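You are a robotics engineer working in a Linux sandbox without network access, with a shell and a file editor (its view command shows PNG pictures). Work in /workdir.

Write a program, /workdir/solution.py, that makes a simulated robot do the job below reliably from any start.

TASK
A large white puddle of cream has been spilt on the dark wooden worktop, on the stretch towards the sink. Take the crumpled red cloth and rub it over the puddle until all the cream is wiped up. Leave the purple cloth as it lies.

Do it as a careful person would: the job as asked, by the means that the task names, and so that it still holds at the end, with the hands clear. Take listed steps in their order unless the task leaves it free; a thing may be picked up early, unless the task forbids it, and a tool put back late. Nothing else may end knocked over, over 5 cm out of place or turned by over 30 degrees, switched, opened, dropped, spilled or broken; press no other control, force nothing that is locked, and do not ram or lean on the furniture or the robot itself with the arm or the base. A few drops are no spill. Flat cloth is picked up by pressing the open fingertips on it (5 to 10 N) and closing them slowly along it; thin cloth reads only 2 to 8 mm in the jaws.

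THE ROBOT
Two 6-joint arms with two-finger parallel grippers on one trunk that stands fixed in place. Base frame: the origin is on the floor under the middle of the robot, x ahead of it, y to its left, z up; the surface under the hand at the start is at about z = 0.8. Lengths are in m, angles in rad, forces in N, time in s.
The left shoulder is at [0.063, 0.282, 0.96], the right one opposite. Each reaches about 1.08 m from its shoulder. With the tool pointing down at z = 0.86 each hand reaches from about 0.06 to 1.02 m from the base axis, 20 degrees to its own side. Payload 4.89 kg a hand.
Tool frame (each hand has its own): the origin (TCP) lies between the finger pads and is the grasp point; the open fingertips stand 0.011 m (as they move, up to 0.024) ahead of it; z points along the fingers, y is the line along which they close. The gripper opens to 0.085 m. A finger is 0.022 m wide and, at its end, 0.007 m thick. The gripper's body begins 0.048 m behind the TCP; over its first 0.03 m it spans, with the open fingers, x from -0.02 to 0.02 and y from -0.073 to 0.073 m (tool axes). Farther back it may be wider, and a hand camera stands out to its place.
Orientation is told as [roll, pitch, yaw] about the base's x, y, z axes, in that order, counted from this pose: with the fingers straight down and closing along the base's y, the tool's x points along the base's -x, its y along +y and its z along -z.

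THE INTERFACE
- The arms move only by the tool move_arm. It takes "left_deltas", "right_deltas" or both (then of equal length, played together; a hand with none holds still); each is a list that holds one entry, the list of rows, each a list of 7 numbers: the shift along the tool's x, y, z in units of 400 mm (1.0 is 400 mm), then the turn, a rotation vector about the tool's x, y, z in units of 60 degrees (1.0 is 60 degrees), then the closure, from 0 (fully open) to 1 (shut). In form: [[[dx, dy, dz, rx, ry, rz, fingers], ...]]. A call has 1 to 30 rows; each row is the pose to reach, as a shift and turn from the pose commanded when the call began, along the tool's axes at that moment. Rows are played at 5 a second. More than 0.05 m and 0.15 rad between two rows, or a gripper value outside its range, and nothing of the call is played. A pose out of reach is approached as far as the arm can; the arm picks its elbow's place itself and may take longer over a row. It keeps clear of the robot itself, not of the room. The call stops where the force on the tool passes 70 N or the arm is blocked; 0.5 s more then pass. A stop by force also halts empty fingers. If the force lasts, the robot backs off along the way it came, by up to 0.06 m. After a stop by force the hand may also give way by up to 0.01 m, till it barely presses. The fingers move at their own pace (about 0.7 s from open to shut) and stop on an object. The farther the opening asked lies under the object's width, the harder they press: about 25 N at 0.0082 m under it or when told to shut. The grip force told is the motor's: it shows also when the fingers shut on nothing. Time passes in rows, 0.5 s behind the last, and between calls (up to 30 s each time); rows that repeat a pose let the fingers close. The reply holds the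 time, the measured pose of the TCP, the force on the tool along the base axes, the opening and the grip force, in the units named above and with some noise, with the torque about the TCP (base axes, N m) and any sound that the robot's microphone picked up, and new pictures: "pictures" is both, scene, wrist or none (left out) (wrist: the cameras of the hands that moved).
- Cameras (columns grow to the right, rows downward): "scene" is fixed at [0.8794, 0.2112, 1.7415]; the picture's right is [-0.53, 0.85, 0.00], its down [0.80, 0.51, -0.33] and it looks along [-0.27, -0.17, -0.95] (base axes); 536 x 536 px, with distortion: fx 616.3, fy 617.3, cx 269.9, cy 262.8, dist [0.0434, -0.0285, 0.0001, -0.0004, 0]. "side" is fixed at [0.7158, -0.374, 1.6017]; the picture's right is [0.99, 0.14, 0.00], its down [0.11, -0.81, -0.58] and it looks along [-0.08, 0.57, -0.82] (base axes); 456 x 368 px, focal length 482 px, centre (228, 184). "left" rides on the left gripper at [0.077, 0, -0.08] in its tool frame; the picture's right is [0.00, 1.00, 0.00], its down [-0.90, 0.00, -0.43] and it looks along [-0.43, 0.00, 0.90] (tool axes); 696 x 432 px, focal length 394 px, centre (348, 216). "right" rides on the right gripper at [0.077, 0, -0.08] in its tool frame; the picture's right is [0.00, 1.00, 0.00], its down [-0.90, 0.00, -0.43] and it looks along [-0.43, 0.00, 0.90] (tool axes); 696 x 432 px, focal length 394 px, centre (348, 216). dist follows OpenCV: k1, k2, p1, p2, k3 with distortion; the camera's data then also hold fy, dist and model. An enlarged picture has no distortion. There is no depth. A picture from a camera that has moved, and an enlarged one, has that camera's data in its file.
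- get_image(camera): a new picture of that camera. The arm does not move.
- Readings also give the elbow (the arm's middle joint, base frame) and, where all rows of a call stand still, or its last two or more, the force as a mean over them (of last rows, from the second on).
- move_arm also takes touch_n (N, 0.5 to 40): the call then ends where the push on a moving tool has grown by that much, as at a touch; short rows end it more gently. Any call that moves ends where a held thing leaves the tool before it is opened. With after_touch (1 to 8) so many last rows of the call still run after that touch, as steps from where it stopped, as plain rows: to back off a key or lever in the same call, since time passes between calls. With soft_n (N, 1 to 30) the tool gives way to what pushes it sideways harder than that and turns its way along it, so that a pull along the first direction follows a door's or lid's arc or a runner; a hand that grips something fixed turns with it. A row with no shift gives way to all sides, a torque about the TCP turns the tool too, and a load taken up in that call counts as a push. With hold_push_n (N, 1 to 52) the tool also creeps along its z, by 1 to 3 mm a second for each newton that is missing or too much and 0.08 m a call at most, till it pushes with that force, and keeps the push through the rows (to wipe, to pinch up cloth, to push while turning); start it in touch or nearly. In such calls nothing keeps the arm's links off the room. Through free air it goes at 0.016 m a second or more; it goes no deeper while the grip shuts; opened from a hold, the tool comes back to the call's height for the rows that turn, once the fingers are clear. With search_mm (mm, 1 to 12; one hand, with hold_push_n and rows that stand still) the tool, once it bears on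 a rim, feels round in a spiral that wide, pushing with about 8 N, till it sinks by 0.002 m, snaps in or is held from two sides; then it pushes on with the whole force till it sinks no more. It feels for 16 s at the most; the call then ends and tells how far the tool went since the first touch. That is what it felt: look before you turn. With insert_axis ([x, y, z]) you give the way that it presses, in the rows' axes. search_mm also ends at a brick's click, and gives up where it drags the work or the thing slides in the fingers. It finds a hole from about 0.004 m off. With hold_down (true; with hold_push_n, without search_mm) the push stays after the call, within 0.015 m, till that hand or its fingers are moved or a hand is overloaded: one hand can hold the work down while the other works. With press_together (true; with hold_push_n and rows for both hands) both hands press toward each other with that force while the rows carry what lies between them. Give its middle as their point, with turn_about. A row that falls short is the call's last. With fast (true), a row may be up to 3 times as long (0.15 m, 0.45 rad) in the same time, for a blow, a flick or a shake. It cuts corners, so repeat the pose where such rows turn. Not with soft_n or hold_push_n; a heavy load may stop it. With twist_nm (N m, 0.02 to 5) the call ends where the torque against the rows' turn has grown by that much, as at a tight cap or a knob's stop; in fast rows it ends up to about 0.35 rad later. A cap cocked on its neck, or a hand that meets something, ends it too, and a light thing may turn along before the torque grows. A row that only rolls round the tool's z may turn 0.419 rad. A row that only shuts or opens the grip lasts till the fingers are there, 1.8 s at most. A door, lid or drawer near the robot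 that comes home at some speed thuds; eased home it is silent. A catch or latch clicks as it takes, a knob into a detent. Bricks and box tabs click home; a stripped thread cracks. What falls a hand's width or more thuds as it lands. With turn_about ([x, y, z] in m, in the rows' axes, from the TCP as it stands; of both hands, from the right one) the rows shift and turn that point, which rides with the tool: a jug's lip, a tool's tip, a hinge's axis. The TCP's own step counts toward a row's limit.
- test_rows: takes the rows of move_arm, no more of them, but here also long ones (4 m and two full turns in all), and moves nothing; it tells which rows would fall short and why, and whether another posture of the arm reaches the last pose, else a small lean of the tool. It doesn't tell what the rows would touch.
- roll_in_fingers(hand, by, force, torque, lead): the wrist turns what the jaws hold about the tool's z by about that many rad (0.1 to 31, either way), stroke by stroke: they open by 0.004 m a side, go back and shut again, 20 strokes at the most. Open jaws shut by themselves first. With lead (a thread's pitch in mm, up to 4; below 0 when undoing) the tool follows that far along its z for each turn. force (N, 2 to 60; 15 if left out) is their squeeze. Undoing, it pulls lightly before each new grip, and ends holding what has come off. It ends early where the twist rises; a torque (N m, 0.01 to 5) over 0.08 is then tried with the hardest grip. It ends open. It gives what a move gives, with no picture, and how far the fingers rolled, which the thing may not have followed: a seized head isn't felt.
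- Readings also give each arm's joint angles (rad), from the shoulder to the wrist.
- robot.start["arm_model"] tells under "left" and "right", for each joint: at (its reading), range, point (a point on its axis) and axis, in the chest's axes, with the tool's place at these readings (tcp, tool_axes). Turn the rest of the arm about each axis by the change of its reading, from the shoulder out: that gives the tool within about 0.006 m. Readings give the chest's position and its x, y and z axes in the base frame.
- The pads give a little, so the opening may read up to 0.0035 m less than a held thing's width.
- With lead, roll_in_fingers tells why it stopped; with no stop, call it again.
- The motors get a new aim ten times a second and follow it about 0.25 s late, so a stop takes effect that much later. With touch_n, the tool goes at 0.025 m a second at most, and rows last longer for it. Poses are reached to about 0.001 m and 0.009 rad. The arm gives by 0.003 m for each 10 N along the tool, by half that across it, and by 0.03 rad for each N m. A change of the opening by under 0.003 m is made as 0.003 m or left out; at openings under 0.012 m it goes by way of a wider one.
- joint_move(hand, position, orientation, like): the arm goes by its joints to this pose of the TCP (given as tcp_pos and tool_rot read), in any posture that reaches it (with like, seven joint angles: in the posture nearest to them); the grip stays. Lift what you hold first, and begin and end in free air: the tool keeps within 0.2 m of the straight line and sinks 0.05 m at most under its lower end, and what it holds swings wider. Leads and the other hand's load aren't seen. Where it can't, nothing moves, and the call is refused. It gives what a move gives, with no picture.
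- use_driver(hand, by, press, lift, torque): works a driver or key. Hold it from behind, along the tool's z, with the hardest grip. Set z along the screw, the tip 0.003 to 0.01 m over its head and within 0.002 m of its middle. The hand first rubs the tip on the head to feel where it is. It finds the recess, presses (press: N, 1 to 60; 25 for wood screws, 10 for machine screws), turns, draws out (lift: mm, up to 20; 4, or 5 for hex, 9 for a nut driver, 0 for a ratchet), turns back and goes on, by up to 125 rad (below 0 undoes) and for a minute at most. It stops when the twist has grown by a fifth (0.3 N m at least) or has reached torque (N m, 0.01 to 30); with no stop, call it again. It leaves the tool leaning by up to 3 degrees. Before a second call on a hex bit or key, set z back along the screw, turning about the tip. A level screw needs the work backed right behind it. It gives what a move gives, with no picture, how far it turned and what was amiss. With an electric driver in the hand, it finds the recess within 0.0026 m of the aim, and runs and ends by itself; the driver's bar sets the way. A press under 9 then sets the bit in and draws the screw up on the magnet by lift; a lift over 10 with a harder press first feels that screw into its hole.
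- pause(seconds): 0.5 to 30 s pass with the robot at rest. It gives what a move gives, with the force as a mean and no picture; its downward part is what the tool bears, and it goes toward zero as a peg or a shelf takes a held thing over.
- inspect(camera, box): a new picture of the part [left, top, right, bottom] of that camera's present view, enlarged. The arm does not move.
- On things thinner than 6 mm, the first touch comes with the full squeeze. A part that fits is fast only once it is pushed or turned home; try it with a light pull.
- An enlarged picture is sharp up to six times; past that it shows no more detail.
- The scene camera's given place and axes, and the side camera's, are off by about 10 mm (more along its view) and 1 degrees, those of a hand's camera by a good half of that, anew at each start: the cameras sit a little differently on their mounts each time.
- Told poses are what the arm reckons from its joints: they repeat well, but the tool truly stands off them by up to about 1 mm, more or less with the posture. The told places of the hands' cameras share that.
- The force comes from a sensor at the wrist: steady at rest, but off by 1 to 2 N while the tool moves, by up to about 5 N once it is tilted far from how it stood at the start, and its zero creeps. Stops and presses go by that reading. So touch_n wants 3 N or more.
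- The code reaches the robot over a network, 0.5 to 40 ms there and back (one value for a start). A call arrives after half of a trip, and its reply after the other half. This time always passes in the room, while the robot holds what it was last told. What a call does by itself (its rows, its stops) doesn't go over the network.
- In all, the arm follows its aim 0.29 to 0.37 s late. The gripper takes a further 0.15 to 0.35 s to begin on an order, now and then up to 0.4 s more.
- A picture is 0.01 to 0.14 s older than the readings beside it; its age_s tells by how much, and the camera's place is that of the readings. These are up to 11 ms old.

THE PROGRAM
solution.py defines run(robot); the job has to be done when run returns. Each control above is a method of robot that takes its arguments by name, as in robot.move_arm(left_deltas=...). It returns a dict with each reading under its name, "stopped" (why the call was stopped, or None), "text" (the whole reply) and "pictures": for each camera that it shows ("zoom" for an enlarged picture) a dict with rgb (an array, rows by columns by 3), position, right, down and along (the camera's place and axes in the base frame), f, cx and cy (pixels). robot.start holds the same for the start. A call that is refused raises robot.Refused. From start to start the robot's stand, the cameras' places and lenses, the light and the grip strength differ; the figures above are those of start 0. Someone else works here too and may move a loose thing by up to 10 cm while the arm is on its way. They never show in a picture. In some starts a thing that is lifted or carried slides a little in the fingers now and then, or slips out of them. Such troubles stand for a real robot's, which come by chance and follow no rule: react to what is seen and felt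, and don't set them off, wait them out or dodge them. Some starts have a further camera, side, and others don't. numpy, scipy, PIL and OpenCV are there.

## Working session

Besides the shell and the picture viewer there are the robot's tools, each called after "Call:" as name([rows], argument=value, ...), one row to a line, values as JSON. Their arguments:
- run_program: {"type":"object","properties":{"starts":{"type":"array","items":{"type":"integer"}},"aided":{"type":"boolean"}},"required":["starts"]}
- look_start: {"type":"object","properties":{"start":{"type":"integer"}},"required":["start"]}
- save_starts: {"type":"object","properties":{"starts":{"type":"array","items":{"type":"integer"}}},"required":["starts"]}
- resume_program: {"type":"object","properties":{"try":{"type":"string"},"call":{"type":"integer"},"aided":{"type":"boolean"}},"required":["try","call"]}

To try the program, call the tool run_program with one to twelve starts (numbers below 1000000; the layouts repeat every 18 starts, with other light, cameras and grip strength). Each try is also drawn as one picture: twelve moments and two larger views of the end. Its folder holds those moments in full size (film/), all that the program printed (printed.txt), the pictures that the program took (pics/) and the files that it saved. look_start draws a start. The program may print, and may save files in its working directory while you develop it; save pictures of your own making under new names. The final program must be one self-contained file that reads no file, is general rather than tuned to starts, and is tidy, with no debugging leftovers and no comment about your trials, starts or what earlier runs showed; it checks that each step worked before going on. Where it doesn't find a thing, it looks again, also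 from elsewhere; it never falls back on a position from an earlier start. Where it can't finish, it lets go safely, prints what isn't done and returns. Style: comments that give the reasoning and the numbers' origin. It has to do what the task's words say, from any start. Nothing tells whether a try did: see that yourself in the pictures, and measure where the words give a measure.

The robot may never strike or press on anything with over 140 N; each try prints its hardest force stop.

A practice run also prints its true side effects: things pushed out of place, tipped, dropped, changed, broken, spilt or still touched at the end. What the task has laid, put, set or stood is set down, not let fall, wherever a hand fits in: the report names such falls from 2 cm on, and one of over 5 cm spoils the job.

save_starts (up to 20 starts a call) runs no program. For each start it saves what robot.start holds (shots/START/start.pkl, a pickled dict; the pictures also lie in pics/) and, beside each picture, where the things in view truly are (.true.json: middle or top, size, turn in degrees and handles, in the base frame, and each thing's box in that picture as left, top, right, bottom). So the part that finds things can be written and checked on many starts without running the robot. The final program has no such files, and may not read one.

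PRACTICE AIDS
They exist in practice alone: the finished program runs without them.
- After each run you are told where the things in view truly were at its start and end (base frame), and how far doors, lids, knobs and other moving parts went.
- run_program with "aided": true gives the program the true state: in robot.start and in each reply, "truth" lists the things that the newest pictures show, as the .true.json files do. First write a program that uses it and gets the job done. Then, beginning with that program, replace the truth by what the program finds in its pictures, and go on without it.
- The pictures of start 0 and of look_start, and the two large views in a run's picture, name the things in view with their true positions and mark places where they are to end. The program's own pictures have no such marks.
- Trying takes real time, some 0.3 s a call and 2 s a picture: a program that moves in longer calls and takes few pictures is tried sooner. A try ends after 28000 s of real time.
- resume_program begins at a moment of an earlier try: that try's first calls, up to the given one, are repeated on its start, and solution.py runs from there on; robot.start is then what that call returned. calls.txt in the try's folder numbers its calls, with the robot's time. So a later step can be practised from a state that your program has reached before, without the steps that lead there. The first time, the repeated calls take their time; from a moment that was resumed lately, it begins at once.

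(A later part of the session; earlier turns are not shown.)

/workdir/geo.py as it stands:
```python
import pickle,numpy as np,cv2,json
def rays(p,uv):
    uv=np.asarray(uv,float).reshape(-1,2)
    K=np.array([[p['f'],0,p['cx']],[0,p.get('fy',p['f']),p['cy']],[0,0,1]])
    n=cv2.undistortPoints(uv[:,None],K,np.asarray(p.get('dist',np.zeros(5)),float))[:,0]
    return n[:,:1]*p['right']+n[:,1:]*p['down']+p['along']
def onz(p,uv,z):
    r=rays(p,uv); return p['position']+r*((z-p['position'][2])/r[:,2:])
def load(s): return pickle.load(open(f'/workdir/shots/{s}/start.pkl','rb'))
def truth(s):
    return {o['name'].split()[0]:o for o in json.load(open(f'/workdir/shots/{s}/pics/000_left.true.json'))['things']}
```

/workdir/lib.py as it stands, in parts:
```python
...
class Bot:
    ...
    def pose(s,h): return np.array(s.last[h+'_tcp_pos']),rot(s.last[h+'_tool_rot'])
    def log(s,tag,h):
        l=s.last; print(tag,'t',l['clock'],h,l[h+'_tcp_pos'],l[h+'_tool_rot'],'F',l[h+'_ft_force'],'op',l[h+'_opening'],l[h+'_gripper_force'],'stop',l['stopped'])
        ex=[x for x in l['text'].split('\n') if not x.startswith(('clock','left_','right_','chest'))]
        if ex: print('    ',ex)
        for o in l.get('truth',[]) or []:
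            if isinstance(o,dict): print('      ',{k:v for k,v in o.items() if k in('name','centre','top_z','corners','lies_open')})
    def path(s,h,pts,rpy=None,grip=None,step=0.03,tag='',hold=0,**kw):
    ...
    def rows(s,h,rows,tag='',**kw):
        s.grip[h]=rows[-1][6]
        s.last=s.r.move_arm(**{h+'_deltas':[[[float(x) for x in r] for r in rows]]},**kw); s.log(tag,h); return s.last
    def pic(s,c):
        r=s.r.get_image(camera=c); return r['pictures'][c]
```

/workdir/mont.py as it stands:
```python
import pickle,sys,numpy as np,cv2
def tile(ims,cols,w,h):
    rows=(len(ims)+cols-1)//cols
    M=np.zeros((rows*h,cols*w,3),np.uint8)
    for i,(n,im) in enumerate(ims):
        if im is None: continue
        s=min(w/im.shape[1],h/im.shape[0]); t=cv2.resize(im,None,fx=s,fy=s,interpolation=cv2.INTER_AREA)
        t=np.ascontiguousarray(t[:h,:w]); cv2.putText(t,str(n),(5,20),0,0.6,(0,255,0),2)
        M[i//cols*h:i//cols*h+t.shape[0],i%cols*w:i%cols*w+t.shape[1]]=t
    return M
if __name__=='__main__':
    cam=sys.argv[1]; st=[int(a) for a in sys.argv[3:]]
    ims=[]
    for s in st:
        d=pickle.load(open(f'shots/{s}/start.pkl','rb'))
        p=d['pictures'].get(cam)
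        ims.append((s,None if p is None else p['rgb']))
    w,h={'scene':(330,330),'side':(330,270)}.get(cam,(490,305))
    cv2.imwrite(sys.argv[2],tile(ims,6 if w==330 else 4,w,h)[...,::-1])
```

View /workdir/runs/002_start16/film.png

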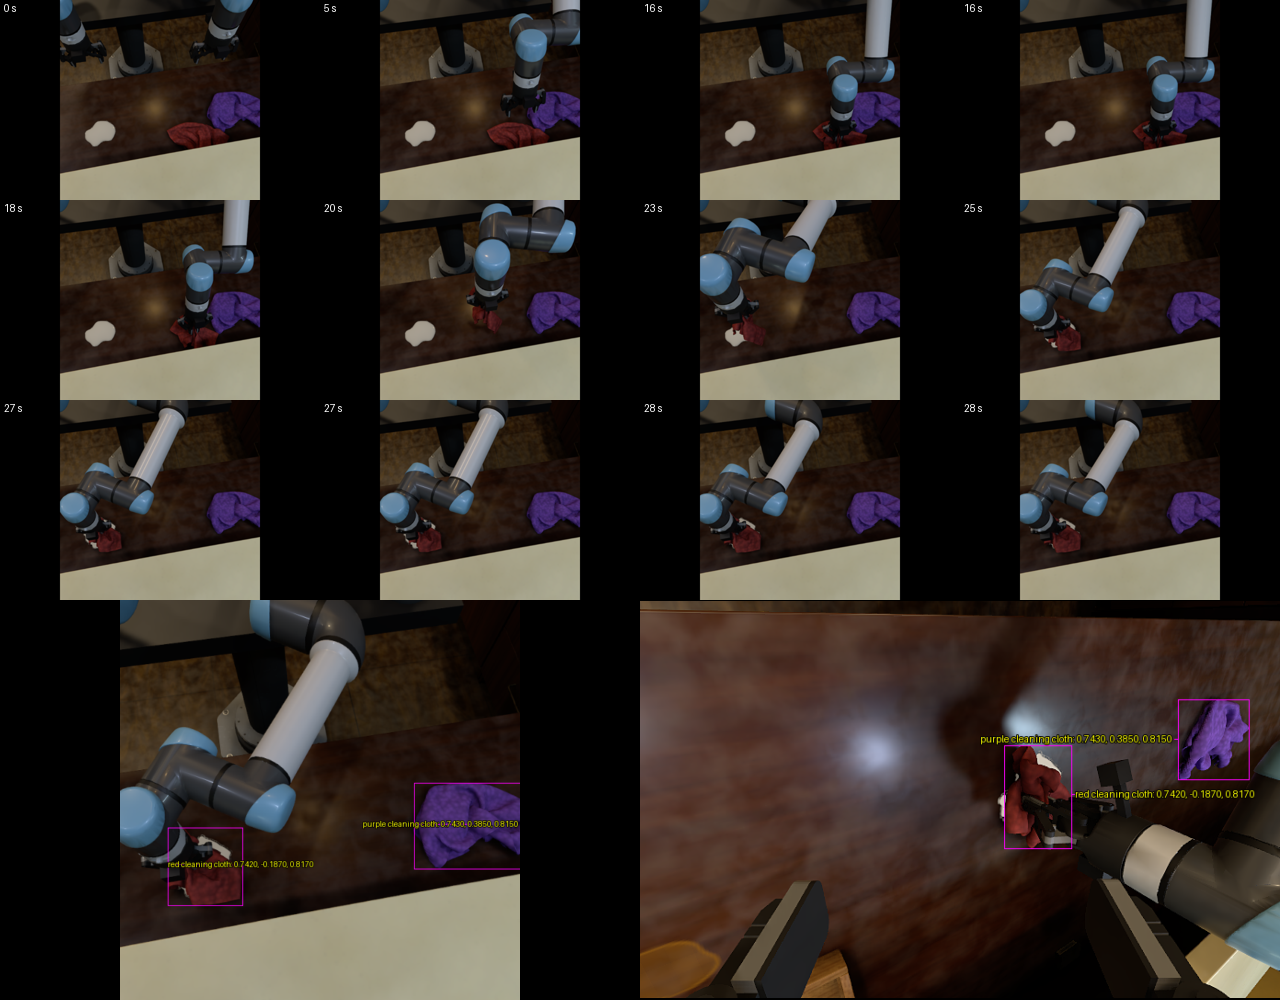

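```bash
cd /workdir; cat > sheet.py <<'E'
import sys,cv2,glob,os
from mont import tile
out=sys.argv[1]; cols=int(sys.argv[2]); w=int(sys.argv[3]); h=int(sys.argv[4])
ims=[(os.path.basename(f)[:-4],cv2.imread(f)) for f in sys.argv[5:]]
cv2.imwrite(out,tile(ims,cols,w,h))
E
P=runs/002_start16/pics; python3 sheet.py v/a.png 3 600 400 $P/002_left.png $P/004_left.png $P/005_left.png $P/006_side.png $P/008_left.png $P/009_side.png $P/012_right.png $P/015_left.png $P/019_side.png
```

```text
(no output)
```

View /workdir/v/a.png

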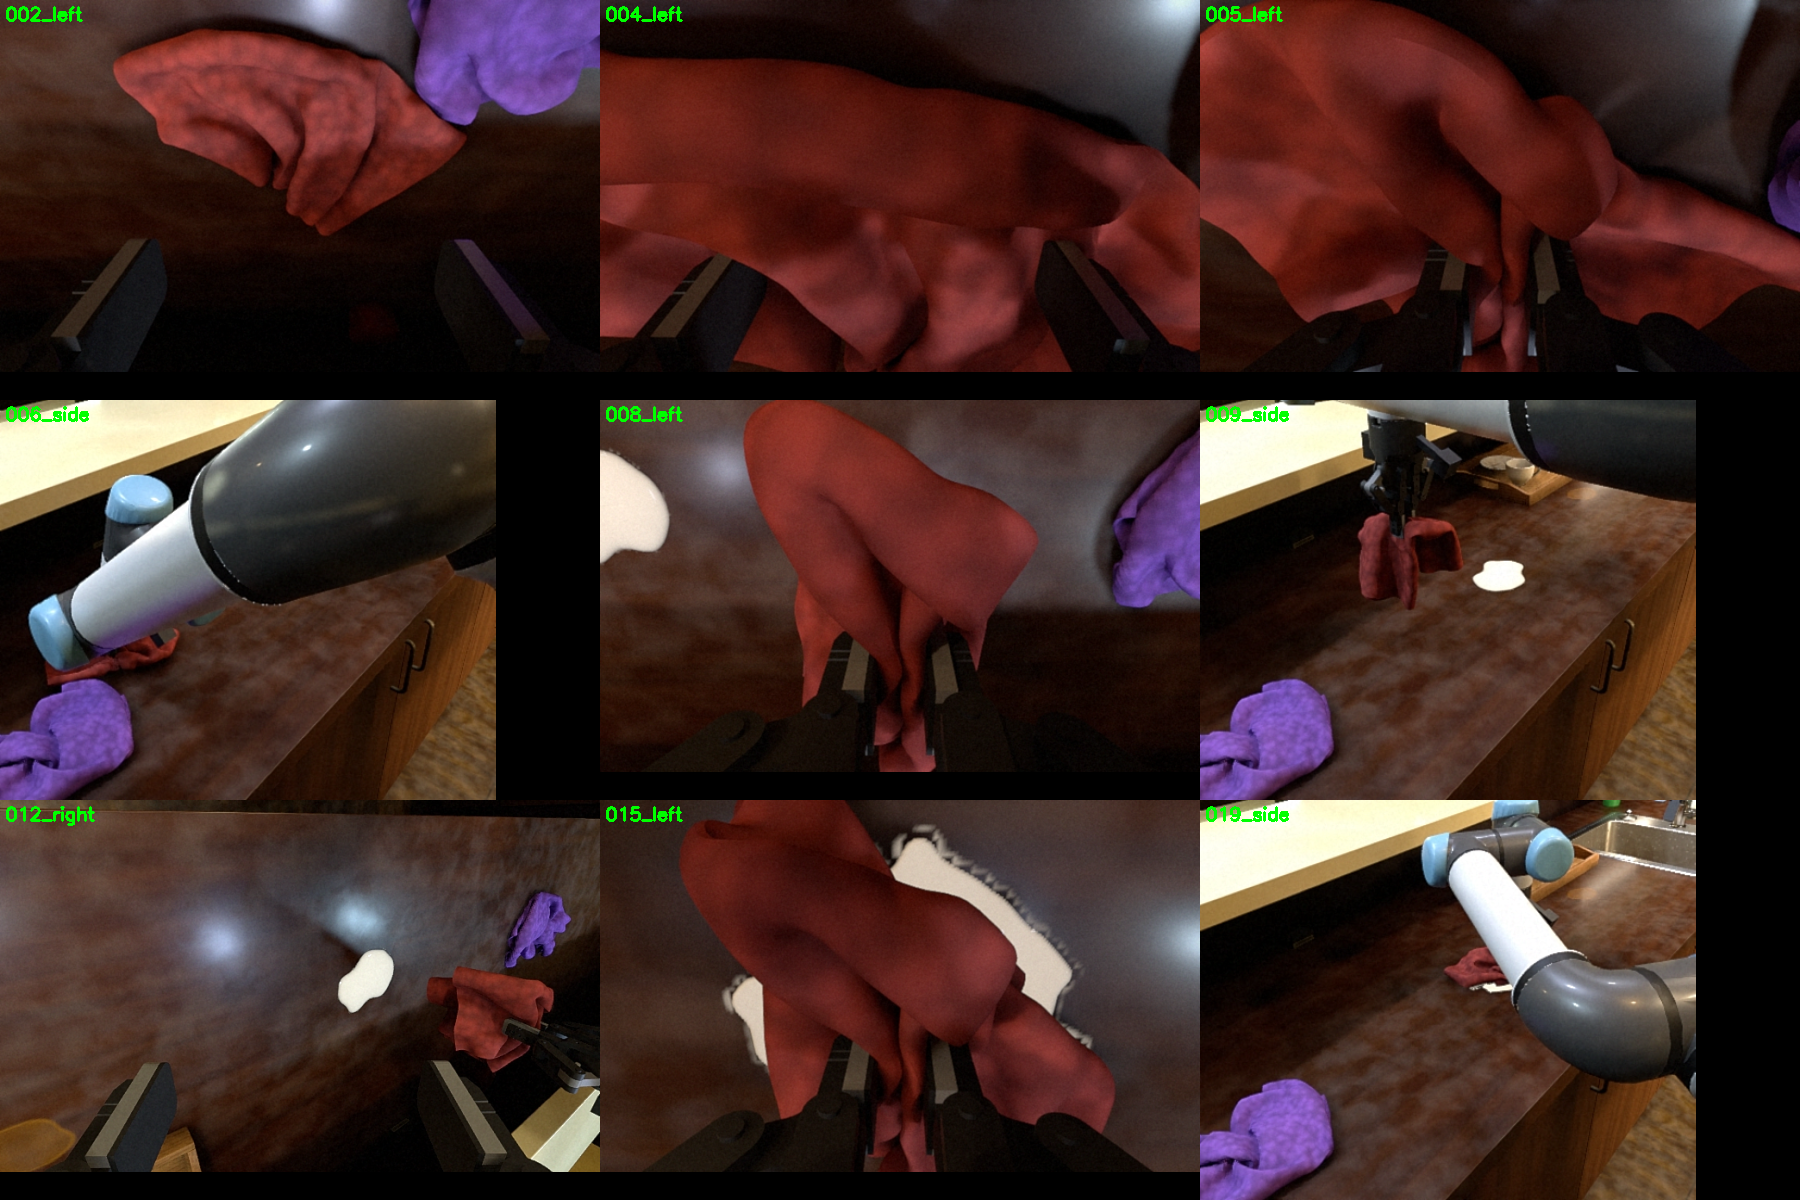

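```bash
cd /workdir; python3 - <<'E'
s=open('lib.py').read()
s=s.replace("        ex=[x for x in l['text'].split('\\n') if not x.startswith(('clock','left_','right_','chest'))]","        ex=[x for x in l['text'].split('\\n') if not x.startswith(('clock','left_','right_','chest','stopped')) and 'joints allow' not in x]")
s=s.replace("if isinstance(o,dict): print('      ',{k:v for k,v in o.items() if k in('name','centre','top_z','corners','lies_open')})","if 'red' in o['name']: print('      ',{k:v for k,v in o.items() if k in('centre','top_z','lies_open')})")
s=s.replace("'stop',l['stopped'])","'stop',(l['stopped'] or '')[:70])")
open('lib.py','w').write(s)
E
cat > e2.py <<'E'
def red(l): return np.array([o for o in l['truth'] if 'red' in o['name']][0]['centre'])
def run(robot):
    b=Bot(robot)
    c=red(robot.start); pud=c+[-0.105,-0.39,0]
    a=0.35; ax=np.array([np.sin(a),0,-np.cos(a)])
    g=np.array([c[0]-0.015,c[1]-0.005,0.815])
    b.path('right',[[0.55,-0.3,1.08]],rpy=[0,0,0],tag='right aside')
    b.path('left',[g-ax*0.17],rpy=[0,-a,0],tag='above')
    b.path('left',[g-ax*0.05],tag='near')
    b.path('left',[g+ax*0.02],step=0.005,touch_n=5,tag='touch')
    b.rows('left',[[0,0,0,0,0,0,min(1,i/12)] for i in range(16)],hold_push_n=7,tag='close')
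    p,_=b.pose('left')
    b.path('left',[p+[-0.02,-0.02,0.05]],step=0.015,tag='lift')
    m=np.array([0.70,pud[1]+0.22,0])
    b.path('left',[m+[0,0,0.93]],rpy=[0,0,0],step=0.02,tag='lift2',pictures='both')
    b.path('left',[m+[0,0,0.82]],step=0.005,touch_n=4,tag='down')
    b.rows('left',[[0,0,0,0,0,0,max(0,1-i/5)] for i in range(8)],tag='open')
    b.path('left',[m+[0,0,1.0]],tag='up',pictures='both')
    c=red(b.last)
    b.path('left',[[0.6,pud[1]+0.33,1.05]],rpy=[-0.6,0,0],tag='watch',pictures='wrist')
    b.path('right',[[c[0],c[1],0.98]],tag='above',pictures='both')
    b.path('right',[[c[0],c[1],0.87]],tag='near')
    b.path('right',[[c[0],c[1],0.80]],step=0.005,touch_n=5,tag='touch',pictures='wrist')
    b.rows('right',[[0,0,0,0,0,0,min(1,i/12)] for i in range(16)],hold_push_n=7,tag='close',pictures='wrist')
    b.path('right',[[c[0],c[1],0.95]],tag='lift',step=0.02,pictures='wrist')
    b.pic('left')
    b.path('right',[[pud[0],pud[1],0.95]],tag='over')
    b.path('right',[[pud[0],pud[1],0.80]],step=0.005,touch_n=5,tag='touch')
    b.pic('left')
    for k in range(3):
        p,_=b.pose('right')
        r=0.03+0.015*k
        pts=[[pud[0]+r*np.cos(t),pud[1]+r*np.sin(t),p[2]] for t in np.linspace(0,4*np.pi,25)]
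        b.path('right',pts+[[pud[0],pud[1],p[2]]],step=0.04,hold_push_n=8,tag='wipe')
        b.pic('left')
        b.path('right',[[pud[0],pud[1],0.95]],tag='up')
        b.path('right',[[pud[0],pud[1]-0.17,0.95]],tag='aside',pictures='both')
        b.pic('left')
        b.path('right',[[pud[0],pud[1],0.95]],tag='over')
        b.path('right',[[pud[0],pud[1],0.80]],step=0.005,touch_n=5,tag='touch')
E
cat lib.py e2.py > solution.py
```

```text
(no output)
```

Call:
run_program(starts=[16], aided=true)

```text
start 16: the program crashed; ended at 47 s after 19 calls; force stops 0; side effects: red cloth is still touched; red cloth was laid on the spill, not wiped over it; picture: runs/003_start16/film.png
truly, at the start (base frame, m): red cleaning cloth middle [0.844, 0.209, 0.814], its own corners [[0.946, 0.236, 0.802], [0.865, 0.147, 0.805], [0.855, 0.146, 0.802], [0.941, 0.226, 0.802]], 29% lying open; purple cleaning cloth middle [0.743, 0.385, 0.815], its own corners [[0.83, 0.469, 0.81], [0.825, 0.317, 0.811], [0.824, 0.308, 0.802], [0.83, 0.468, 0.802]], 28% lying open
truly, at the end (base frame, m): red cleaning cloth middle [0.738, -0.181, 0.935], its own corners [[0.812, -0.164, 0.864], [0.768, -0.212, 0.9], [0.759, -0.188, 0.916], [0.807, -0.186, 0.864]], 11% lying open; purple cleaning cloth middle [0.743, 0.385, 0.815], its own corners [[0.83, 0.469, 0.81], [0.829, 0.3, 0.802], [0.827, 0.292, 0.802], [0.83, 0.468, 0.802]], 28% lying open
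truly, parts that move: crockery cupboard left door turns from 0 (shut) to 95 (open) degrees: 0 at the start, 0 to 0 on the way, 0 at the end
centre': [0.706, 0.039, 0.82], 'top_z': 0.857, 'lies_open': 0.21}
up t 28.4 left [0.6998, 0.0396, 0.9997] [-0.002, -0.002, -0.002] F [0.0, -0.5, -0.3] op 0.0852 0.1 stop 
       {'centre': [0.706, 0.038, 0.82], 'top_z': 0.857, 'lies_open': 0.21}
watch t 30.3 left [0.5992, 0.1484, 1.0502] [-0.601, -0.005, 0.003] F [0.9, -0.5, 1.0] op 0.0852 0.0 stop 
       {'centre': [0.706, 0.038, 0.82], 'top_z': 0.857, 'lies_open': 0.21}
above t 33.6 right [0.7055, 0.038, 0.9797] [-0.002, 0.002, 0.0] F [0.1, -0.2, -0.1] op 0.0852 0.1 stop 
       {'centre': [0.706, 0.038, 0.82], 'top_z': 0.857, 'lies_open': 0.21}
near t 35.1 right [0.7066, 0.0382, 0.8708] [0.0, 0.0, 0.0] F [0.1, -0.4, 0.4] op 0.0852 0.1 stop 
       {'centre': [0.706, 0.038, 0.82], 'top_z': 0.857, 'lies_open': 0.21}
touch t 38.4 right [0.7064, 0.0389, 0.8193] [0.007, -0.002, 0.0] F [-0.3, -0.5, 3.1] op 0.0857 0.2 stop stopped in row 14 (right hand): the force on the tool changed by as mu
       {'centre': [0.706, 0.041, 0.819], 'top_z': 0.852, 'lies_open': 0.21}
close t 43.2 right [0.7069, 0.0391, 0.832] [0.007, -0.009, -0.002] F [1.9, 1.3, 7.4] op 0.0196 21.6 stop 
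       {'centre': [0.706, 0.038, 0.824], 'top_z': 0.86, 'lies_open': 0.15}
lift t 45.1 right [0.7062, 0.0379, 0.9454] [0.0, -0.004, -0.002] F [0.5, 0.1, -0.7] op 0.0189 19.3 stop 
       {'centre': [0.705, 0.039, 0.93], 'top_z': 0.974, 'lies_open': 0.11}
over t 47.4 right [0.7398, -0.1818, 0.9505] [0.0, -0.005, -0.002] F [0.4, 0.1, 0.0] op 0.0189 19.7 stop 
       {'centre': [0.738, -0.181, 0.935], 'top_z': 0.979, 'lies_open': 0.11}
Traceback (most recent call last):
  File "solution.py", line 59, in run
    b.path('right',[[pud[0],pud[1],0.80]],step=0.005,touch_n=5,tag='touch')
    ~~~~~~^^^^^^^^^^^^^^^^^^^^^^^^^^^^^^^^^^^^^^^^^^^^^^^^^^^^^^^^^^^^^^^^^
  File "solution.py", line 26, in path
    s.last=s.r.move_arm(**{h+'_deltas':[[[float(x) for x in r] for r in rows]]},**kw); s.log(tag,h); return s.last
           ~~~~~~~~~~~~^^^^^^^^^^^^^^^^^^^^^^^^^^^^^^^^^^^^^^^^^^^^^^^^^^^^^^^^^^^^^^
Refused: the rows must be a list of 1 to 30 entries
```

```bash
cd /workdir; cat runs/003_start16/calls.txt | tail -3; cat > e3.py <<'E'
def run(robot):
    b=Bot(robot)
    pud=np.array([0.739,-0.181,0.8])
    b.path('right',[[pud[0],pud[1],0.89]],tag='down')
    b.path('right',[[pud[0],pud[1],0.80]],step=0.005,touch_n=5,tag='touch')
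    b.pic('left')
    for k in range(3):
        p,_=b.pose('right')
        r=0.03+0.015*k
        pts=[[pud[0]+r*np.cos(t),pud[1]+r*np.sin(t),p[2]] for t in np.linspace(0,4*np.pi,25)]
        b.path('right',pts+[[pud[0],pud[1],p[2]]],step=0.04,hold_push_n=8,tag='wipe')
        b.pic('left')
        b.path('right',[[pud[0],pud[1],0.95]],tag='up')
        b.path('right',[[pud[0],pud[1]-0.17,0.95]],tag='aside',pictures='both')
        b.pic('left')
        if k==2: break
        b.path('right',[[pud[0],pud[1],0.95],[pud[0],pud[1],0.88]],tag='over')
        b.path('right',[[pud[0],pud[1],0.80]],step=0.005,touch_n=5,tag='touch')
E
cat lib.py e3.py > solution.py
```

```text
16 45.1 s move_arm
17 45.1 s get_image
18 47.4 s move_arm
```

Call:
resume_program(try="003_start16", call=19, aided=true)

```text
refused: call: 1 to 18 in that try
```

Call:
resume_program(try="003_start16", call=18, aided=true)

```text
start 16: the program ran to its end; ended at 91 s after 22 calls; force stops 0; side effects: red cloth is still touched; picture: runs/004_start16/film.png
truly, at the start (base frame, m): red cleaning cloth middle [0.844, 0.209, 0.814], its own corners [[0.946, 0.236, 0.802], [0.865, 0.147, 0.805], [0.855, 0.146, 0.802], [0.941, 0.226, 0.802]], 29% lying open; purple cleaning cloth middle [0.743, 0.385, 0.815], its own corners [[0.83, 0.469, 0.81], [0.825, 0.317, 0.811], [0.824, 0.308, 0.802], [0.83, 0.468, 0.802]], 28% lying open
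truly, at the end (base frame, m): red cleaning cloth middle [0.737, -0.35, 0.933], its own corners [[0.784, -0.31, 0.848], [0.769, -0.377, 0.896], [0.756, -0.358, 0.915], [0.782, -0.352, 0.853]], 10% lying open; purple cleaning cloth middle [0.743, 0.385, 0.815], its own corners [[0.83, 0.469, 0.81], [0.829, 0.3, 0.802], [0.827, 0.292, 0.802], [0.83, 0.468, 0.802]], 28% lying open; used white teacup middle [0.95, -0.6, 0.836], turned -130.0 degrees; clearing tray middle [1.0, -0.685, 0.822], turned -90.0 degrees
truly, parts that move: crockery cupboard left door turns from 0 (shut) to 95 (open) degrees: 0 at the start, 0 to 0 on the way, 0 at the end
z': 0.866, 'lies_open': 0.13}
wipe t 57.8 right [0.7412, -0.1822, 0.8329] [0.0, -0.01, -0.002] F [4.0, 0.1, 6.5] op 0.0189 20.2 stop 
       {'centre': [0.742, -0.181, 0.823], 'top_z': 0.861, 'lies_open': 0.16}
up t 59.2 right [0.7373, -0.1808, 0.9464] [0.0, -0.001, 0.0] F [-0.1, 0.0, -1.1] op 0.0189 19.8 stop 
       {'centre': [0.736, -0.18, 0.93], 'top_z': 0.975, 'lies_open': 0.11}
aside t 61.1 right [0.7386, -0.3504, 0.9502] [0.0, -0.001, 0.0] F [-0.3, 0.6, 0.4] op 0.0189 19.9 stop 
       {'centre': [0.737, -0.349, 0.934], 'top_z': 0.979, 'lies_open': 0.11}
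over t 63.6 right [0.7396, -0.1809, 0.88] [0.0, -0.001, 0.0] F [0.1, 0.1, -0.2] op 0.0189 19.6 stop 
       {'centre': [0.739, -0.18, 0.864], 'top_z': 0.909, 'lies_open': 0.11}
touch t 66.5 right [0.739, -0.1813, 0.8376] [0.0, -0.003, 0.0] F [-0.1, 0.4, 2.1] op 0.0189 19.5 stop stopped in row 12 (right hand): the force on the tool changed by as mu
       {'centre': [0.738, -0.181, 0.827], 'top_z': 0.866, 'lies_open': 0.12}
wipe t 72.8 right [0.7413, -0.1811, 0.833] [0.0, -0.008, 0.0] F [3.6, 0.7, 6.1] op 0.0189 19.7 stop 
       {'centre': [0.742, -0.181, 0.823], 'top_z': 0.862, 'lies_open': 0.15}
up t 74.2 right [0.7376, -0.1808, 0.9462] [0.0, -0.002, 0.0] F [0.1, 0.3, -0.9] op 0.0189 19.4 stop 
       {'centre': [0.736, -0.18, 0.929], 'top_z': 0.975, 'lies_open': 0.1}
aside t 76.1 right [0.7391, -0.3511, 0.9504] [0.0, -0.002, 0.0] F [0.3, 0.1, -0.9] op 0.0189 19.2 stop 
       {'centre': [0.737, -0.35, 0.933], 'top_z': 0.979, 'lies_open': 0.11}
over t 78.6 right [0.7392, -0.1809, 0.8802] [0.0, -0.002, 0.0] F [-0.2, -0.3, -1.0] op 0.0189 19.1 stop 
       {'centre': [0.738, -0.18, 0.864], 'top_z': 0.909, 'lies_open': 0.11}
touch t 81.5 right [0.7388, -0.1807, 0.8386] [-0.002, -0.003, 0.0] F [0.2, -0.3, 2.1] op 0.0189 19.6 stop stopped in row 12 (right hand): the force on the tool changed by as mu
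       {'centre': [0.738, -0.18, 0.827], 'top_z': 0.867, 'lies_open': 0.12}
wipe t 87.7 right [0.7412, -0.1816, 0.8333] [0.0, -0.009, 0.0] F [3.0, -0.5, 5.8] op 0.0189 19.2 stop 
       {'centre': [0.742, -0.181, 0.823], 'top_z': 0.862, 'lies_open': 0.16}
up t 89.2 right [0.7382, -0.1811, 0.9463] [0.0, -0.002, 0.0] F [0.4, -0.2, -0.7] op 0.0189 19.1 stop 
       {'centre': [0.736, -0.18, 0.929], 'top_z': 0.975, 'lies_open': 0.1}
aside t 91.1 right [0.7386, -0.3514, 0.9499] [0.0, -0.002, 0.0] F [0.3, 0.5, -0.7] op 0.0189 18.7 stop 
       {'centre': [0.737, -0.35, 0.933], 'top_z': 0.979, 'lies_open': 0.1}
```

```bash
ls /workdir/runs
```

```text
002_start16
003_start16
004_start16
```

```bash
cd /workdir; P=runs/004_start16/pics; ls $P/*.png; python3 sheet.py v/a.png 4 490 330 $(ls $P/*.png | grep -v 000_)
```

```text
runs/004_start16/pics/029_left.png
runs/004_start16/pics/032_left.png
runs/004_start16/pics/034_right.png
runs/004_start16/pics/034_scene.png
runs/004_start16/pics/035_left.png
runs/004_start16/pics/041_left.png
runs/004_start16/pics/043_right.png
runs/004_start16/pics/043_scene.png
runs/004_start16/pics/044_left.png
runs/004_start16/pics/050_left.png
runs/004_start16/pics/052_right.png
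runs/004_start16/pics/052_scene.png
runs/004_start16/pics/053_left.png
```

View /workdir/v/a.png

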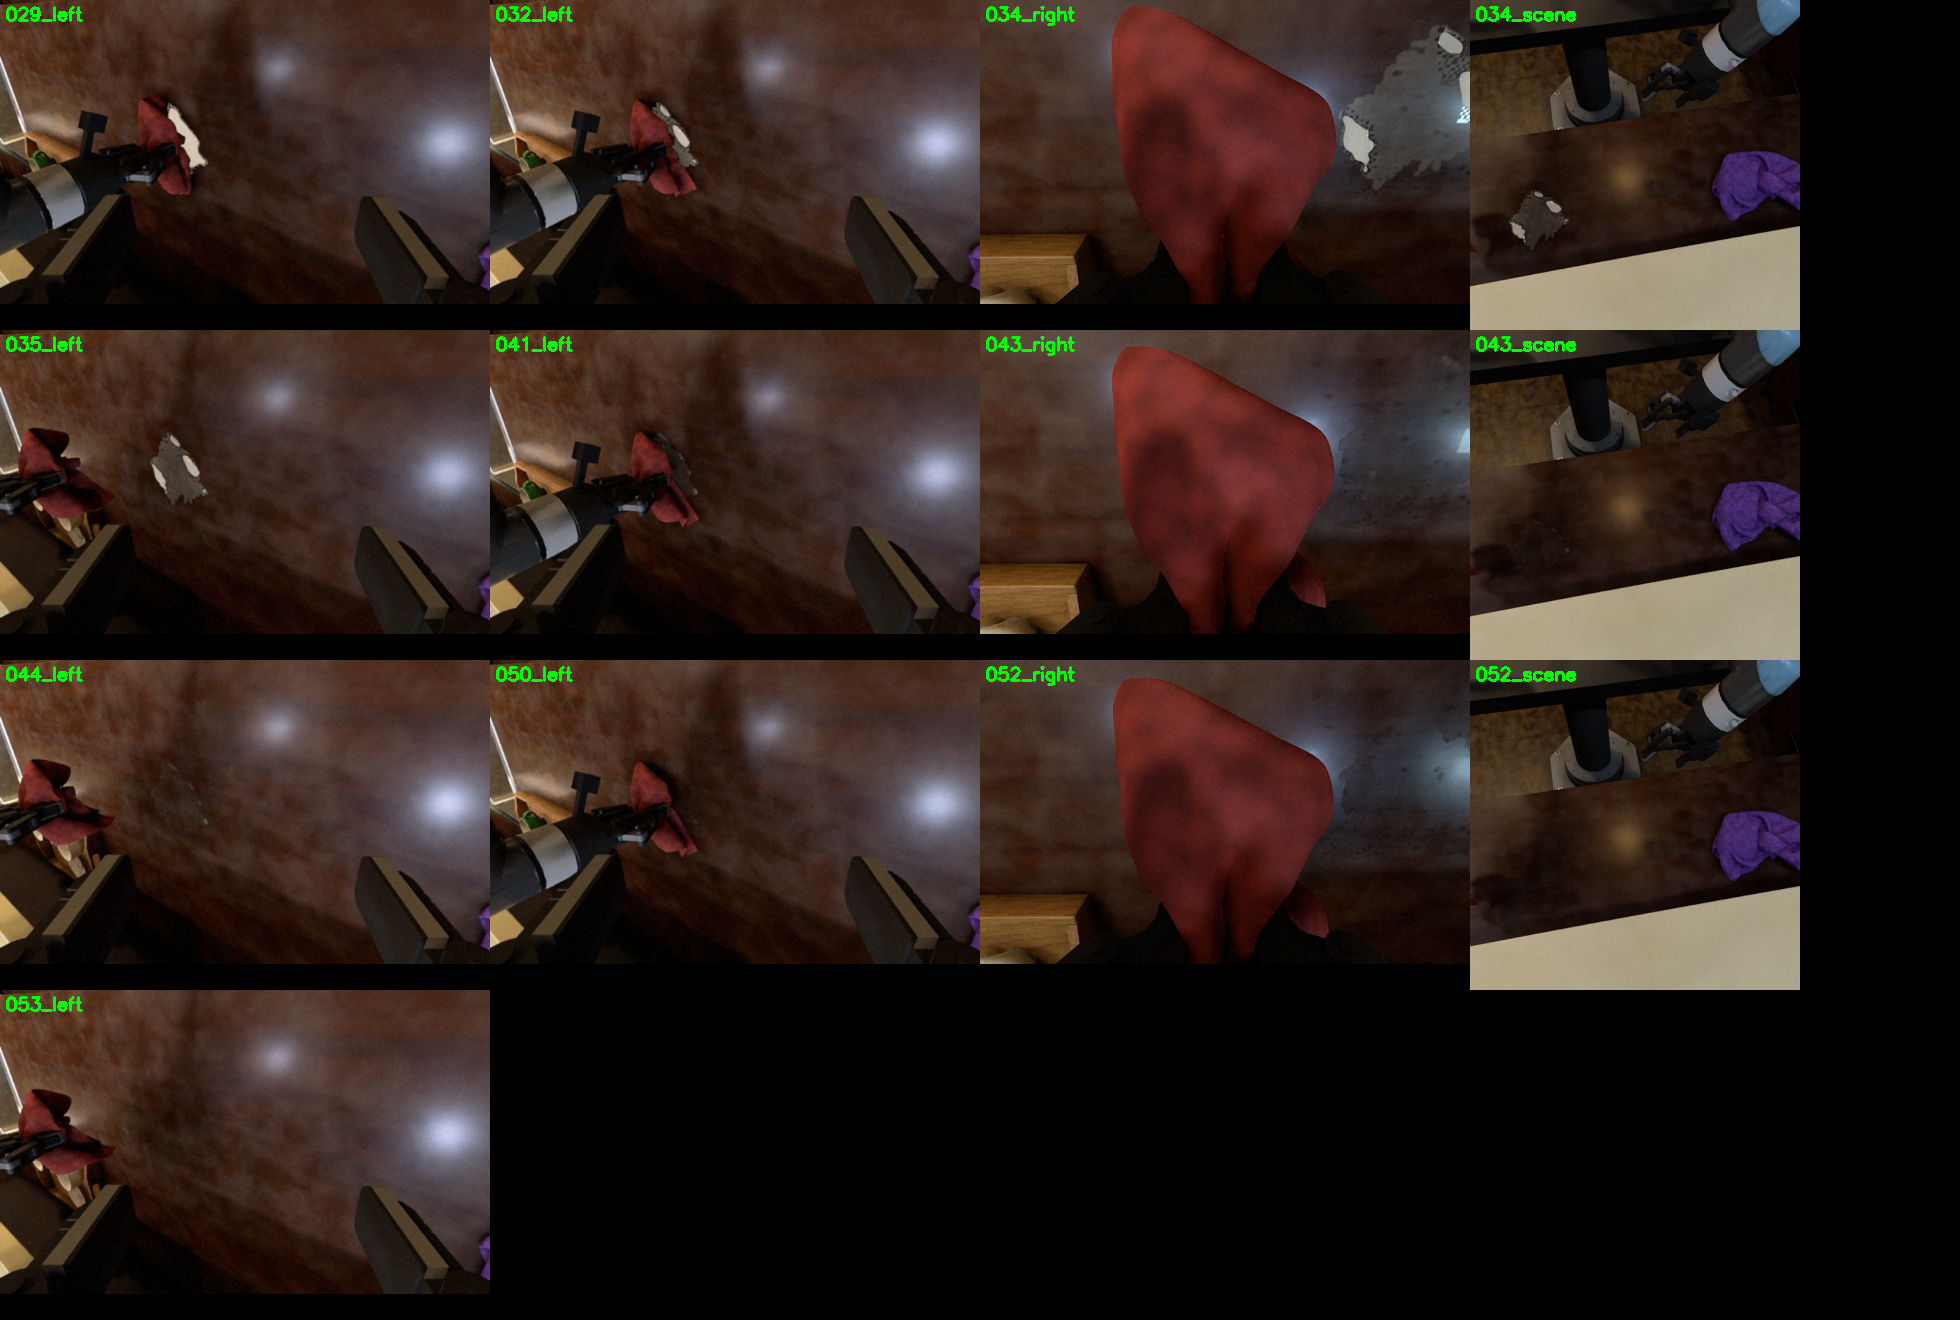

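Call:
save_starts(starts=[18,19,20,21,22,23,24,25,26,27,28,29,30,31,32,33,34,35,36,37])

```text
shots/18: start.pkl, pics/000_scene.true.json, pics/000_right.true.json, pics/000_left.true.json, pics/000_side.true.json
shots/19: start.pkl, pics/000_scene.true.json, pics/000_right.true.json, pics/000_left.true.json, pics/000_side.true.json
shots/20: start.pkl, pics/000_scene.true.json, pics/000_right.true.json, pics/000_left.true.json, pics/000_side.true.json
shots/21: start.pkl, pics/000_scene.true.json, pics/000_right.true.json, pics/000_left.true.json, pics/000_side.true.json
shots/22: start.pkl, pics/000_scene.true.json, pics/000_right.true.json, pics/000_left.true.json, pics/000_side.true.json
shots/23: start.pkl, pics/000_scene.true.json, pics/000_right.true.json, pics/000_left.true.json, pics/000_side.true.json
shots/24: start.pkl, pics/000_scene.true.json, pics/000_right.true.json, pics/000_left.true.json, pics/000_side.true.json
shots/25: start.pkl, pics/000_scene.true.json, pics/000_right.true.json, pics/000_left.true.json, pics/000_side.true.json
shots/26: start.pkl, pics/000_scene.true.json, pics/000_right.true.json, pics/000_left.true.json, pics/000_side.true.json
shots/27: start.pkl, pics/000_scene.true.json, pics/000_right.true.json, pics/000_left.true.json, pics/000_side.true.json
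shots/28: start.pkl, pics/000_scene.true.json, pics/000_right.true.json, pics/000_left.true.json, pics/000_side.true.json
shots/29: start.pkl, pics/000_scene.true.json, pics/000_right.true.json, pics/000_left.true.json, pics/000_side.true.json
shots/30: start.pkl, pics/000_scene.true.json, pics/000_right.true.json, pics/000_left.true.json, pics/000_side.true.json
shots/31: start.pkl, pics/000_scene.true.json, pics/000_right.true.json, pics/000_left.true.json, pics/000_side.true.json
shots/32: start.pkl, pics/000_scene.true.json, pics/000_right.true.json, pics/000_left.true.json, pics/000_side.true.json
shots/33: start.pkl, pics/000_scene.true.json, pics/000_right.true.json, pics/000_left.true.json, pics/000_side.true.json
shots/34: start.pkl, pics/000_scene.true.json, pics/000_right.true.json, pics/000_left.true.json, pics/000_side.true.json
shots/35: start.pkl, pics/000_scene.true.json, pics/000_right.true.json, pics/000_left.true.json, pics/000_side.true.json
shots/36: start.pkl, pics/000_scene.true.json, pics/000_right.true.json, pics/000_left.true.json, pics/000_side.true.json
shots/37: start.pkl, pics/000_scene.true.json, pics/000_right.true.json, pics/000_left.true.json, pics/000_side.true.json
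```

```bash
cd /workdir; python3 - <<'E'
from geo import *
# gripper silhouette from side cam, start 0 (plane y = tcp y)
d=load(0); p=d['pictures']['side']; t=np.array(d['right_tcp_pos'])
for uv in [(125,232),(118,274),(97,268),(95,200),(15,240),(107,205),(62,85),(85,320)]:
    r=rays(p,[uv])[0]; q=p['position']+r*(t[1]-p['position'][1])/r[1]; print(uv,(q-t).round(3))
d=load(16); p=d['pictures']['side']; t=np.array(d['left_tcp_pos'])
for uv in [(109,50),(111,78),(114,15),(190,15),(233,88),(222,104)]:
    r=rays(p,[uv])[0]; q=p['position']+r*(t[1]-p['position'][1])/r[1]; print(uv,(q-t).round(3))
# bar thickness
for uv in [(0,95),(0,120),(100,60),(100,83)]:
    r=rays(p,[uv])[0]; q=p['position']+r*(0.902-p['position'][0])/r[0]; print('bar',uv,q.round(3))
d=load(0); print('front',onz(d['pictures']['right'],[(348,94),(100,94)],0.8))
def proj(p,P):
    q=(P-p['position'])@np.array([p['right'],p['down'],p['along']]).T
    K=np.array([[p['f'],0,p['cx']],[0,p.get('fy',p['f']),p['cy']],[0,0,1]])
    return cv2.projectPoints(q,np.zeros(3),np.zeros(3),K,np.asarray(p.get('dist',np.zeros(5)),float))[0][:,0]
for cam in('left','scene'):
  for s in range(0,38,2):
    d=load(s); c=np.array(truth(s)['red']['centre']); p=d['pictures'][cam]; im=cv2.GaussianBlur(p['rgb'].astype(np.float32),(0,0),1.5)
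    out=[]
    g=np.mgrid[-1:1:15j,-1:1:15j].reshape(2,-1).T
    for name,P in (('red',c+np.c_[g*[0.02,0.035]+[-0.02,-0.01],0*g[:,0]]),('wood',c+np.c_[g*[0.12,0.07]+[-0.08,-0.22],0*g[:,0]])):
        uv=proj(p,P).round().astype(int); ok=(uv>=0).all(1)&(uv[:,0]<im.shape[1])&(uv[:,1]<im.shape[0]); v=im[uv[ok,1],uv[ok,0]]
        v=v[v[:,0]>20]
        if len(v)==0: continue
        f=(v[:,0]-2*v[:,1]+v[:,2])/(v[:,0]+10)
        out.append(f"{name} {np.median(v,0).round()} f {np.percentile(f,[5,50,95]).round(2)} g/r {np.percentile(v[:,1]/v[:,0],[5,50,95]).round(2)}")
    print(cam,s,*out)
E
```

```text
(125, 232) [0.065 0.    0.126]
(118, 274) [0.04  0.    0.031]
(97, 268) [0.02  0.    0.039]
(95, 200) [0.049 0.    0.174]
(15, 240) [-0.054  0.     0.081]
(107, 205) [0.058 0.    0.169]
(62, 85) [ 0.058 -0.     0.3  ]
(85, 320) [-0.038  0.    -0.14 ]
(109, 50) [0.068 0.    0.113]
(111, 78) [0.071 0.    0.079]
(114, 15) [0.052 0.    0.155]
(190, 15) [-0.059  0.     0.173]
(233, 88) [-0.111  0.     0.113]
(222, 104) [-0.097  0.     0.093]
bar (0, 95) [0.902 0.287 1.076]
bar (0, 120) [0.902 0.296 1.04 ]
bar (100, 60) [0.902 0.105 1.076]
bar (100, 83) [0.902 0.112 1.038]
front [[ 0.51108575 -0.1774859   0.8       ]
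 [ 0.51086344 -0.40937829  0.8       ]]
left 0 red [147.  59.  55.] f [0.51 0.52 0.61] g/r [0.23 0.41 0.42] wood [77. 47. 34.] f [-0.04  0.2   0.26] g/r [0.44 0.62 0.8 ]
left 2 red [146.  63.  61.] f [0.5  0.51 0.59] g/r [0.29 0.44 0.45] wood [70. 42. 27.] f [-0.09  0.18  0.26] g/r [0.46 0.66 0.89]
left 4 red [119.  49.  48.] f [0.51 0.53 0.61] g/r [0.25 0.41 0.43] wood [63. 40. 31.] f [-0.08  0.2   0.26] g/r [0.44 0.63 0.82]
left 6 red [126.  52.  47.] f [0.5  0.51 0.58] g/r [0.26 0.41 0.43] wood [61. 38. 27.] f [-0.08  0.18  0.23] g/r [0.49 0.61 0.83]
left 8 red [157.  67.  63.] f [0.5  0.52 0.61] g/r [0.28 0.43 0.44] wood [74. 44. 31.] f [-0.08  0.16  0.23] g/r [0.51 0.65 0.84]
left 10 red [115.  50.  45.] f [-0.03  0.56  0.58] g/r [0.37 0.41 0.78] wood [39. 19. 13.] f [0.22 0.28 0.32] g/r [0.37 0.49 0.65]
left 12 red [103.  46.  46.] f [0.49 0.51 0.6 ] g/r [0.28 0.44 0.46] wood [53. 37. 30.] f [-0.13  0.15  0.2 ] g/r [0.54 0.68 0.9 ]
left 14 red [130.  58.  56.] f [0.49 0.5  0.59] g/r [0.29 0.45 0.46] wood [63. 40. 29.] f [-0.14  0.15  0.23] g/r [0.46 0.66 0.89]
left 16 red [106.  40.  38.] f [0.53 0.55 0.63] g/r [0.2  0.38 0.4 ] wood [49. 29. 21.] f [-0.05  0.21  0.29] g/r [0.42 0.59 0.78]
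left 18 red [116.  49.  50.] f [0.52 0.54 0.64] g/r [0.24 0.42 0.44] wood [51. 31. 23.] f [-0.06  0.19  0.26] g/r [0.43 0.62 0.88]
left 20 red [127.  51.  45.] f [0.5  0.52 0.61] g/r [0.24 0.4  0.42] wood [63. 37. 24.] f [-0.08  0.19  0.26] g/r [0.44 0.6  0.82]
left 22 red [113.  44.  41.] f [0.52 0.54 0.6 ] g/r [0.24 0.39 0.41] wood [53. 33. 25.] f [0.13 0.2  0.27] g/r [0.42 0.62 0.8 ]
left 24 red [112.  47.  45.] f [0.5  0.52 0.58] g/r [0.31 0.42 0.45] wood [58. 37. 29.] f [-0.09  0.17  0.21] g/r [0.52 0.65 0.89]
left 26 red [132.  61.  62.] f [0.49 0.5  0.57] g/r [0.34 0.46 0.49] wood [69. 47. 36.] f [-0.14  0.15  0.24] g/r [0.53 0.71 0.98]
left 28 red [118.  47.  45.] f [0.52 0.54 0.62] g/r [0.23 0.4  0.42] wood [57. 36. 27.] f [-0.05  0.2   0.25] g/r [0.47 0.62 0.8 ]
left 30 red [115.  50.  50.] f [0.52 0.53 0.62] g/r [0.27 0.43 0.45] wood [52. 35. 29.] f [-0.08  0.19  0.29] g/r [0.42 0.67 0.88]
left 32 red [101.  41.  40.] f [0.51 0.53 0.6 ] g/r [0.28 0.41 0.43] wood [40. 23. 14.] f [0.12 0.19 0.25] g/r [0.43 0.55 0.72]
left 34 red [107.  42.  38.] f [0.52 0.53 0.61] g/r [0.23 0.39 0.41] wood [50. 29. 18.] f [0.15 0.2  0.28] g/r [0.39 0.56 0.7 ]
left 36 red [107.  43.  40.] f [0.51 0.53 0.61] g/r [0.22 0.39 0.42] wood [53. 33. 25.] f [0.15 0.21 0.29] g/r [0.43 0.61 0.82]
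scene 0 red [82. 26. 25.] f [0.55 0.58 0.64] g/r [0.19 0.33 0.37] wood [44. 26. 19.] f [0.13 0.2  0.27] g/r [0.51 0.6  0.7 ]
scene 2 red [74. 22. 20.] f [0.56 0.6  0.64] g/r [0.17 0.29 0.37] wood [45. 27. 19.] f [0.08 0.19 0.28] g/r [0.48 0.6  0.68]
scene 4 red [91. 32. 30.] f [0.53 0.56 0.62] g/r [0.21 0.35 0.4 ] wood [62. 42. 29.] f [-0.13  0.08  0.22] g/r [0.56 0.68 0.96]
scene 6 red [89. 31. 28.] f [0.52 0.55 0.61] g/r [0.23 0.35 0.39] wood [47. 30. 21.] f [0.09 0.17 0.25] g/r [0.51 0.63 0.71]
scene 8 red [86. 25. 21.] f [0.54 0.58 0.63] g/r [0.17 0.3  0.38] wood [50. 30. 21.] f [0.14 0.18 0.27] g/r [0.51 0.61 0.69]
scene 10 red [73. 21. 20.] f [0.57 0.6  0.64] g/r [0.19 0.29 0.34] wood [41. 25. 16.] f [-0.1   0.17  0.23] g/r [0.5  0.59 0.93]
scene 12 red [97. 37. 35.] f [0.53 0.55 0.59] g/r [0.3  0.38 0.41] wood [54. 37. 32.] f [0.17 0.2  0.26] g/r [0.51 0.68 0.74]
scene 14 red [86. 32. 30.] f [0.53 0.55 0.61] g/r [0.26 0.37 0.4 ] wood [44. 30. 25.] f [0.14 0.18 0.25] g/r [0.51 0.68 0.76]
scene 16 red [77. 23. 20.] f [0.57 0.6  0.65] g/r [0.17 0.29 0.35] wood [52. 33. 21.] f [-0.09  0.12  0.23] g/r [0.53 0.63 0.93]
scene 18 red [80. 25. 25.] f [0.57 0.6  0.65] g/r [0.2  0.31 0.37] wood [48. 30. 22.] f [-0.09  0.17  0.25] g/r [0.53 0.63 0.96]
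scene 20 red [94. 32. 29.] f [0.52 0.55 0.62] g/r [0.21 0.34 0.41] wood [57. 39. 35.] f [0.16 0.2  0.27] g/r [0.48 0.68 0.75]
scene 22 red [78. 27. 24.] f [0.51 0.55 0.61] g/r [0.21 0.34 0.41] wood [42. 30. 27.] f [0.1  0.15 0.24] g/r [0.48 0.73 0.86]
scene 24 red [80. 22. 18.] f [0.53 0.57 0.62] g/r [0.19 0.29 0.41] wood [52. 35. 28.] f [0.12 0.16 0.25] g/r [0.55 0.68 0.77]
scene 26 red [101.  39.  37.] f [0.18 0.55 0.58] g/r [0.34 0.39 0.68] wood [61. 40. 30.] f [0.11 0.16 0.21] g/r [0.59 0.66 0.72]
scene 28 red [65. 19. 17.] f [0.56 0.59 0.63] g/r [0.19 0.29 0.34] wood [32. 20. 17.] f [0.16 0.19 0.24] g/r [0.54 0.64 0.84]
scene 30 red [72. 21. 20.] f [0.58 0.61 0.65] g/r [0.19 0.29 0.35] wood [33. 19. 13.] f [-0.08  0.2   0.24] g/r [0.48 0.57 0.95]
scene 32 red [56. 14. 12.] f [0.55 0.59 0.64] g/r [0.14 0.26 0.36] wood [38. 27. 26.] f [0.16 0.2  0.27] g/r [0.48 0.72 0.94]
scene 34 red [90. 28. 23.] f [0.53 0.57 0.63] g/r [0.18 0.32 0.39] wood [56. 35. 27.] f [0.14 0.18 0.26] g/r [0.51 0.64 0.71]
scene 36 red [70. 18. 14.] f [0.55 0.58 0.63] g/r [0.18 0.27 0.36] wood [53. 34. 24.] f [-0.14  0.13  0.24] g/r [0.54 0.65 0.98]
```

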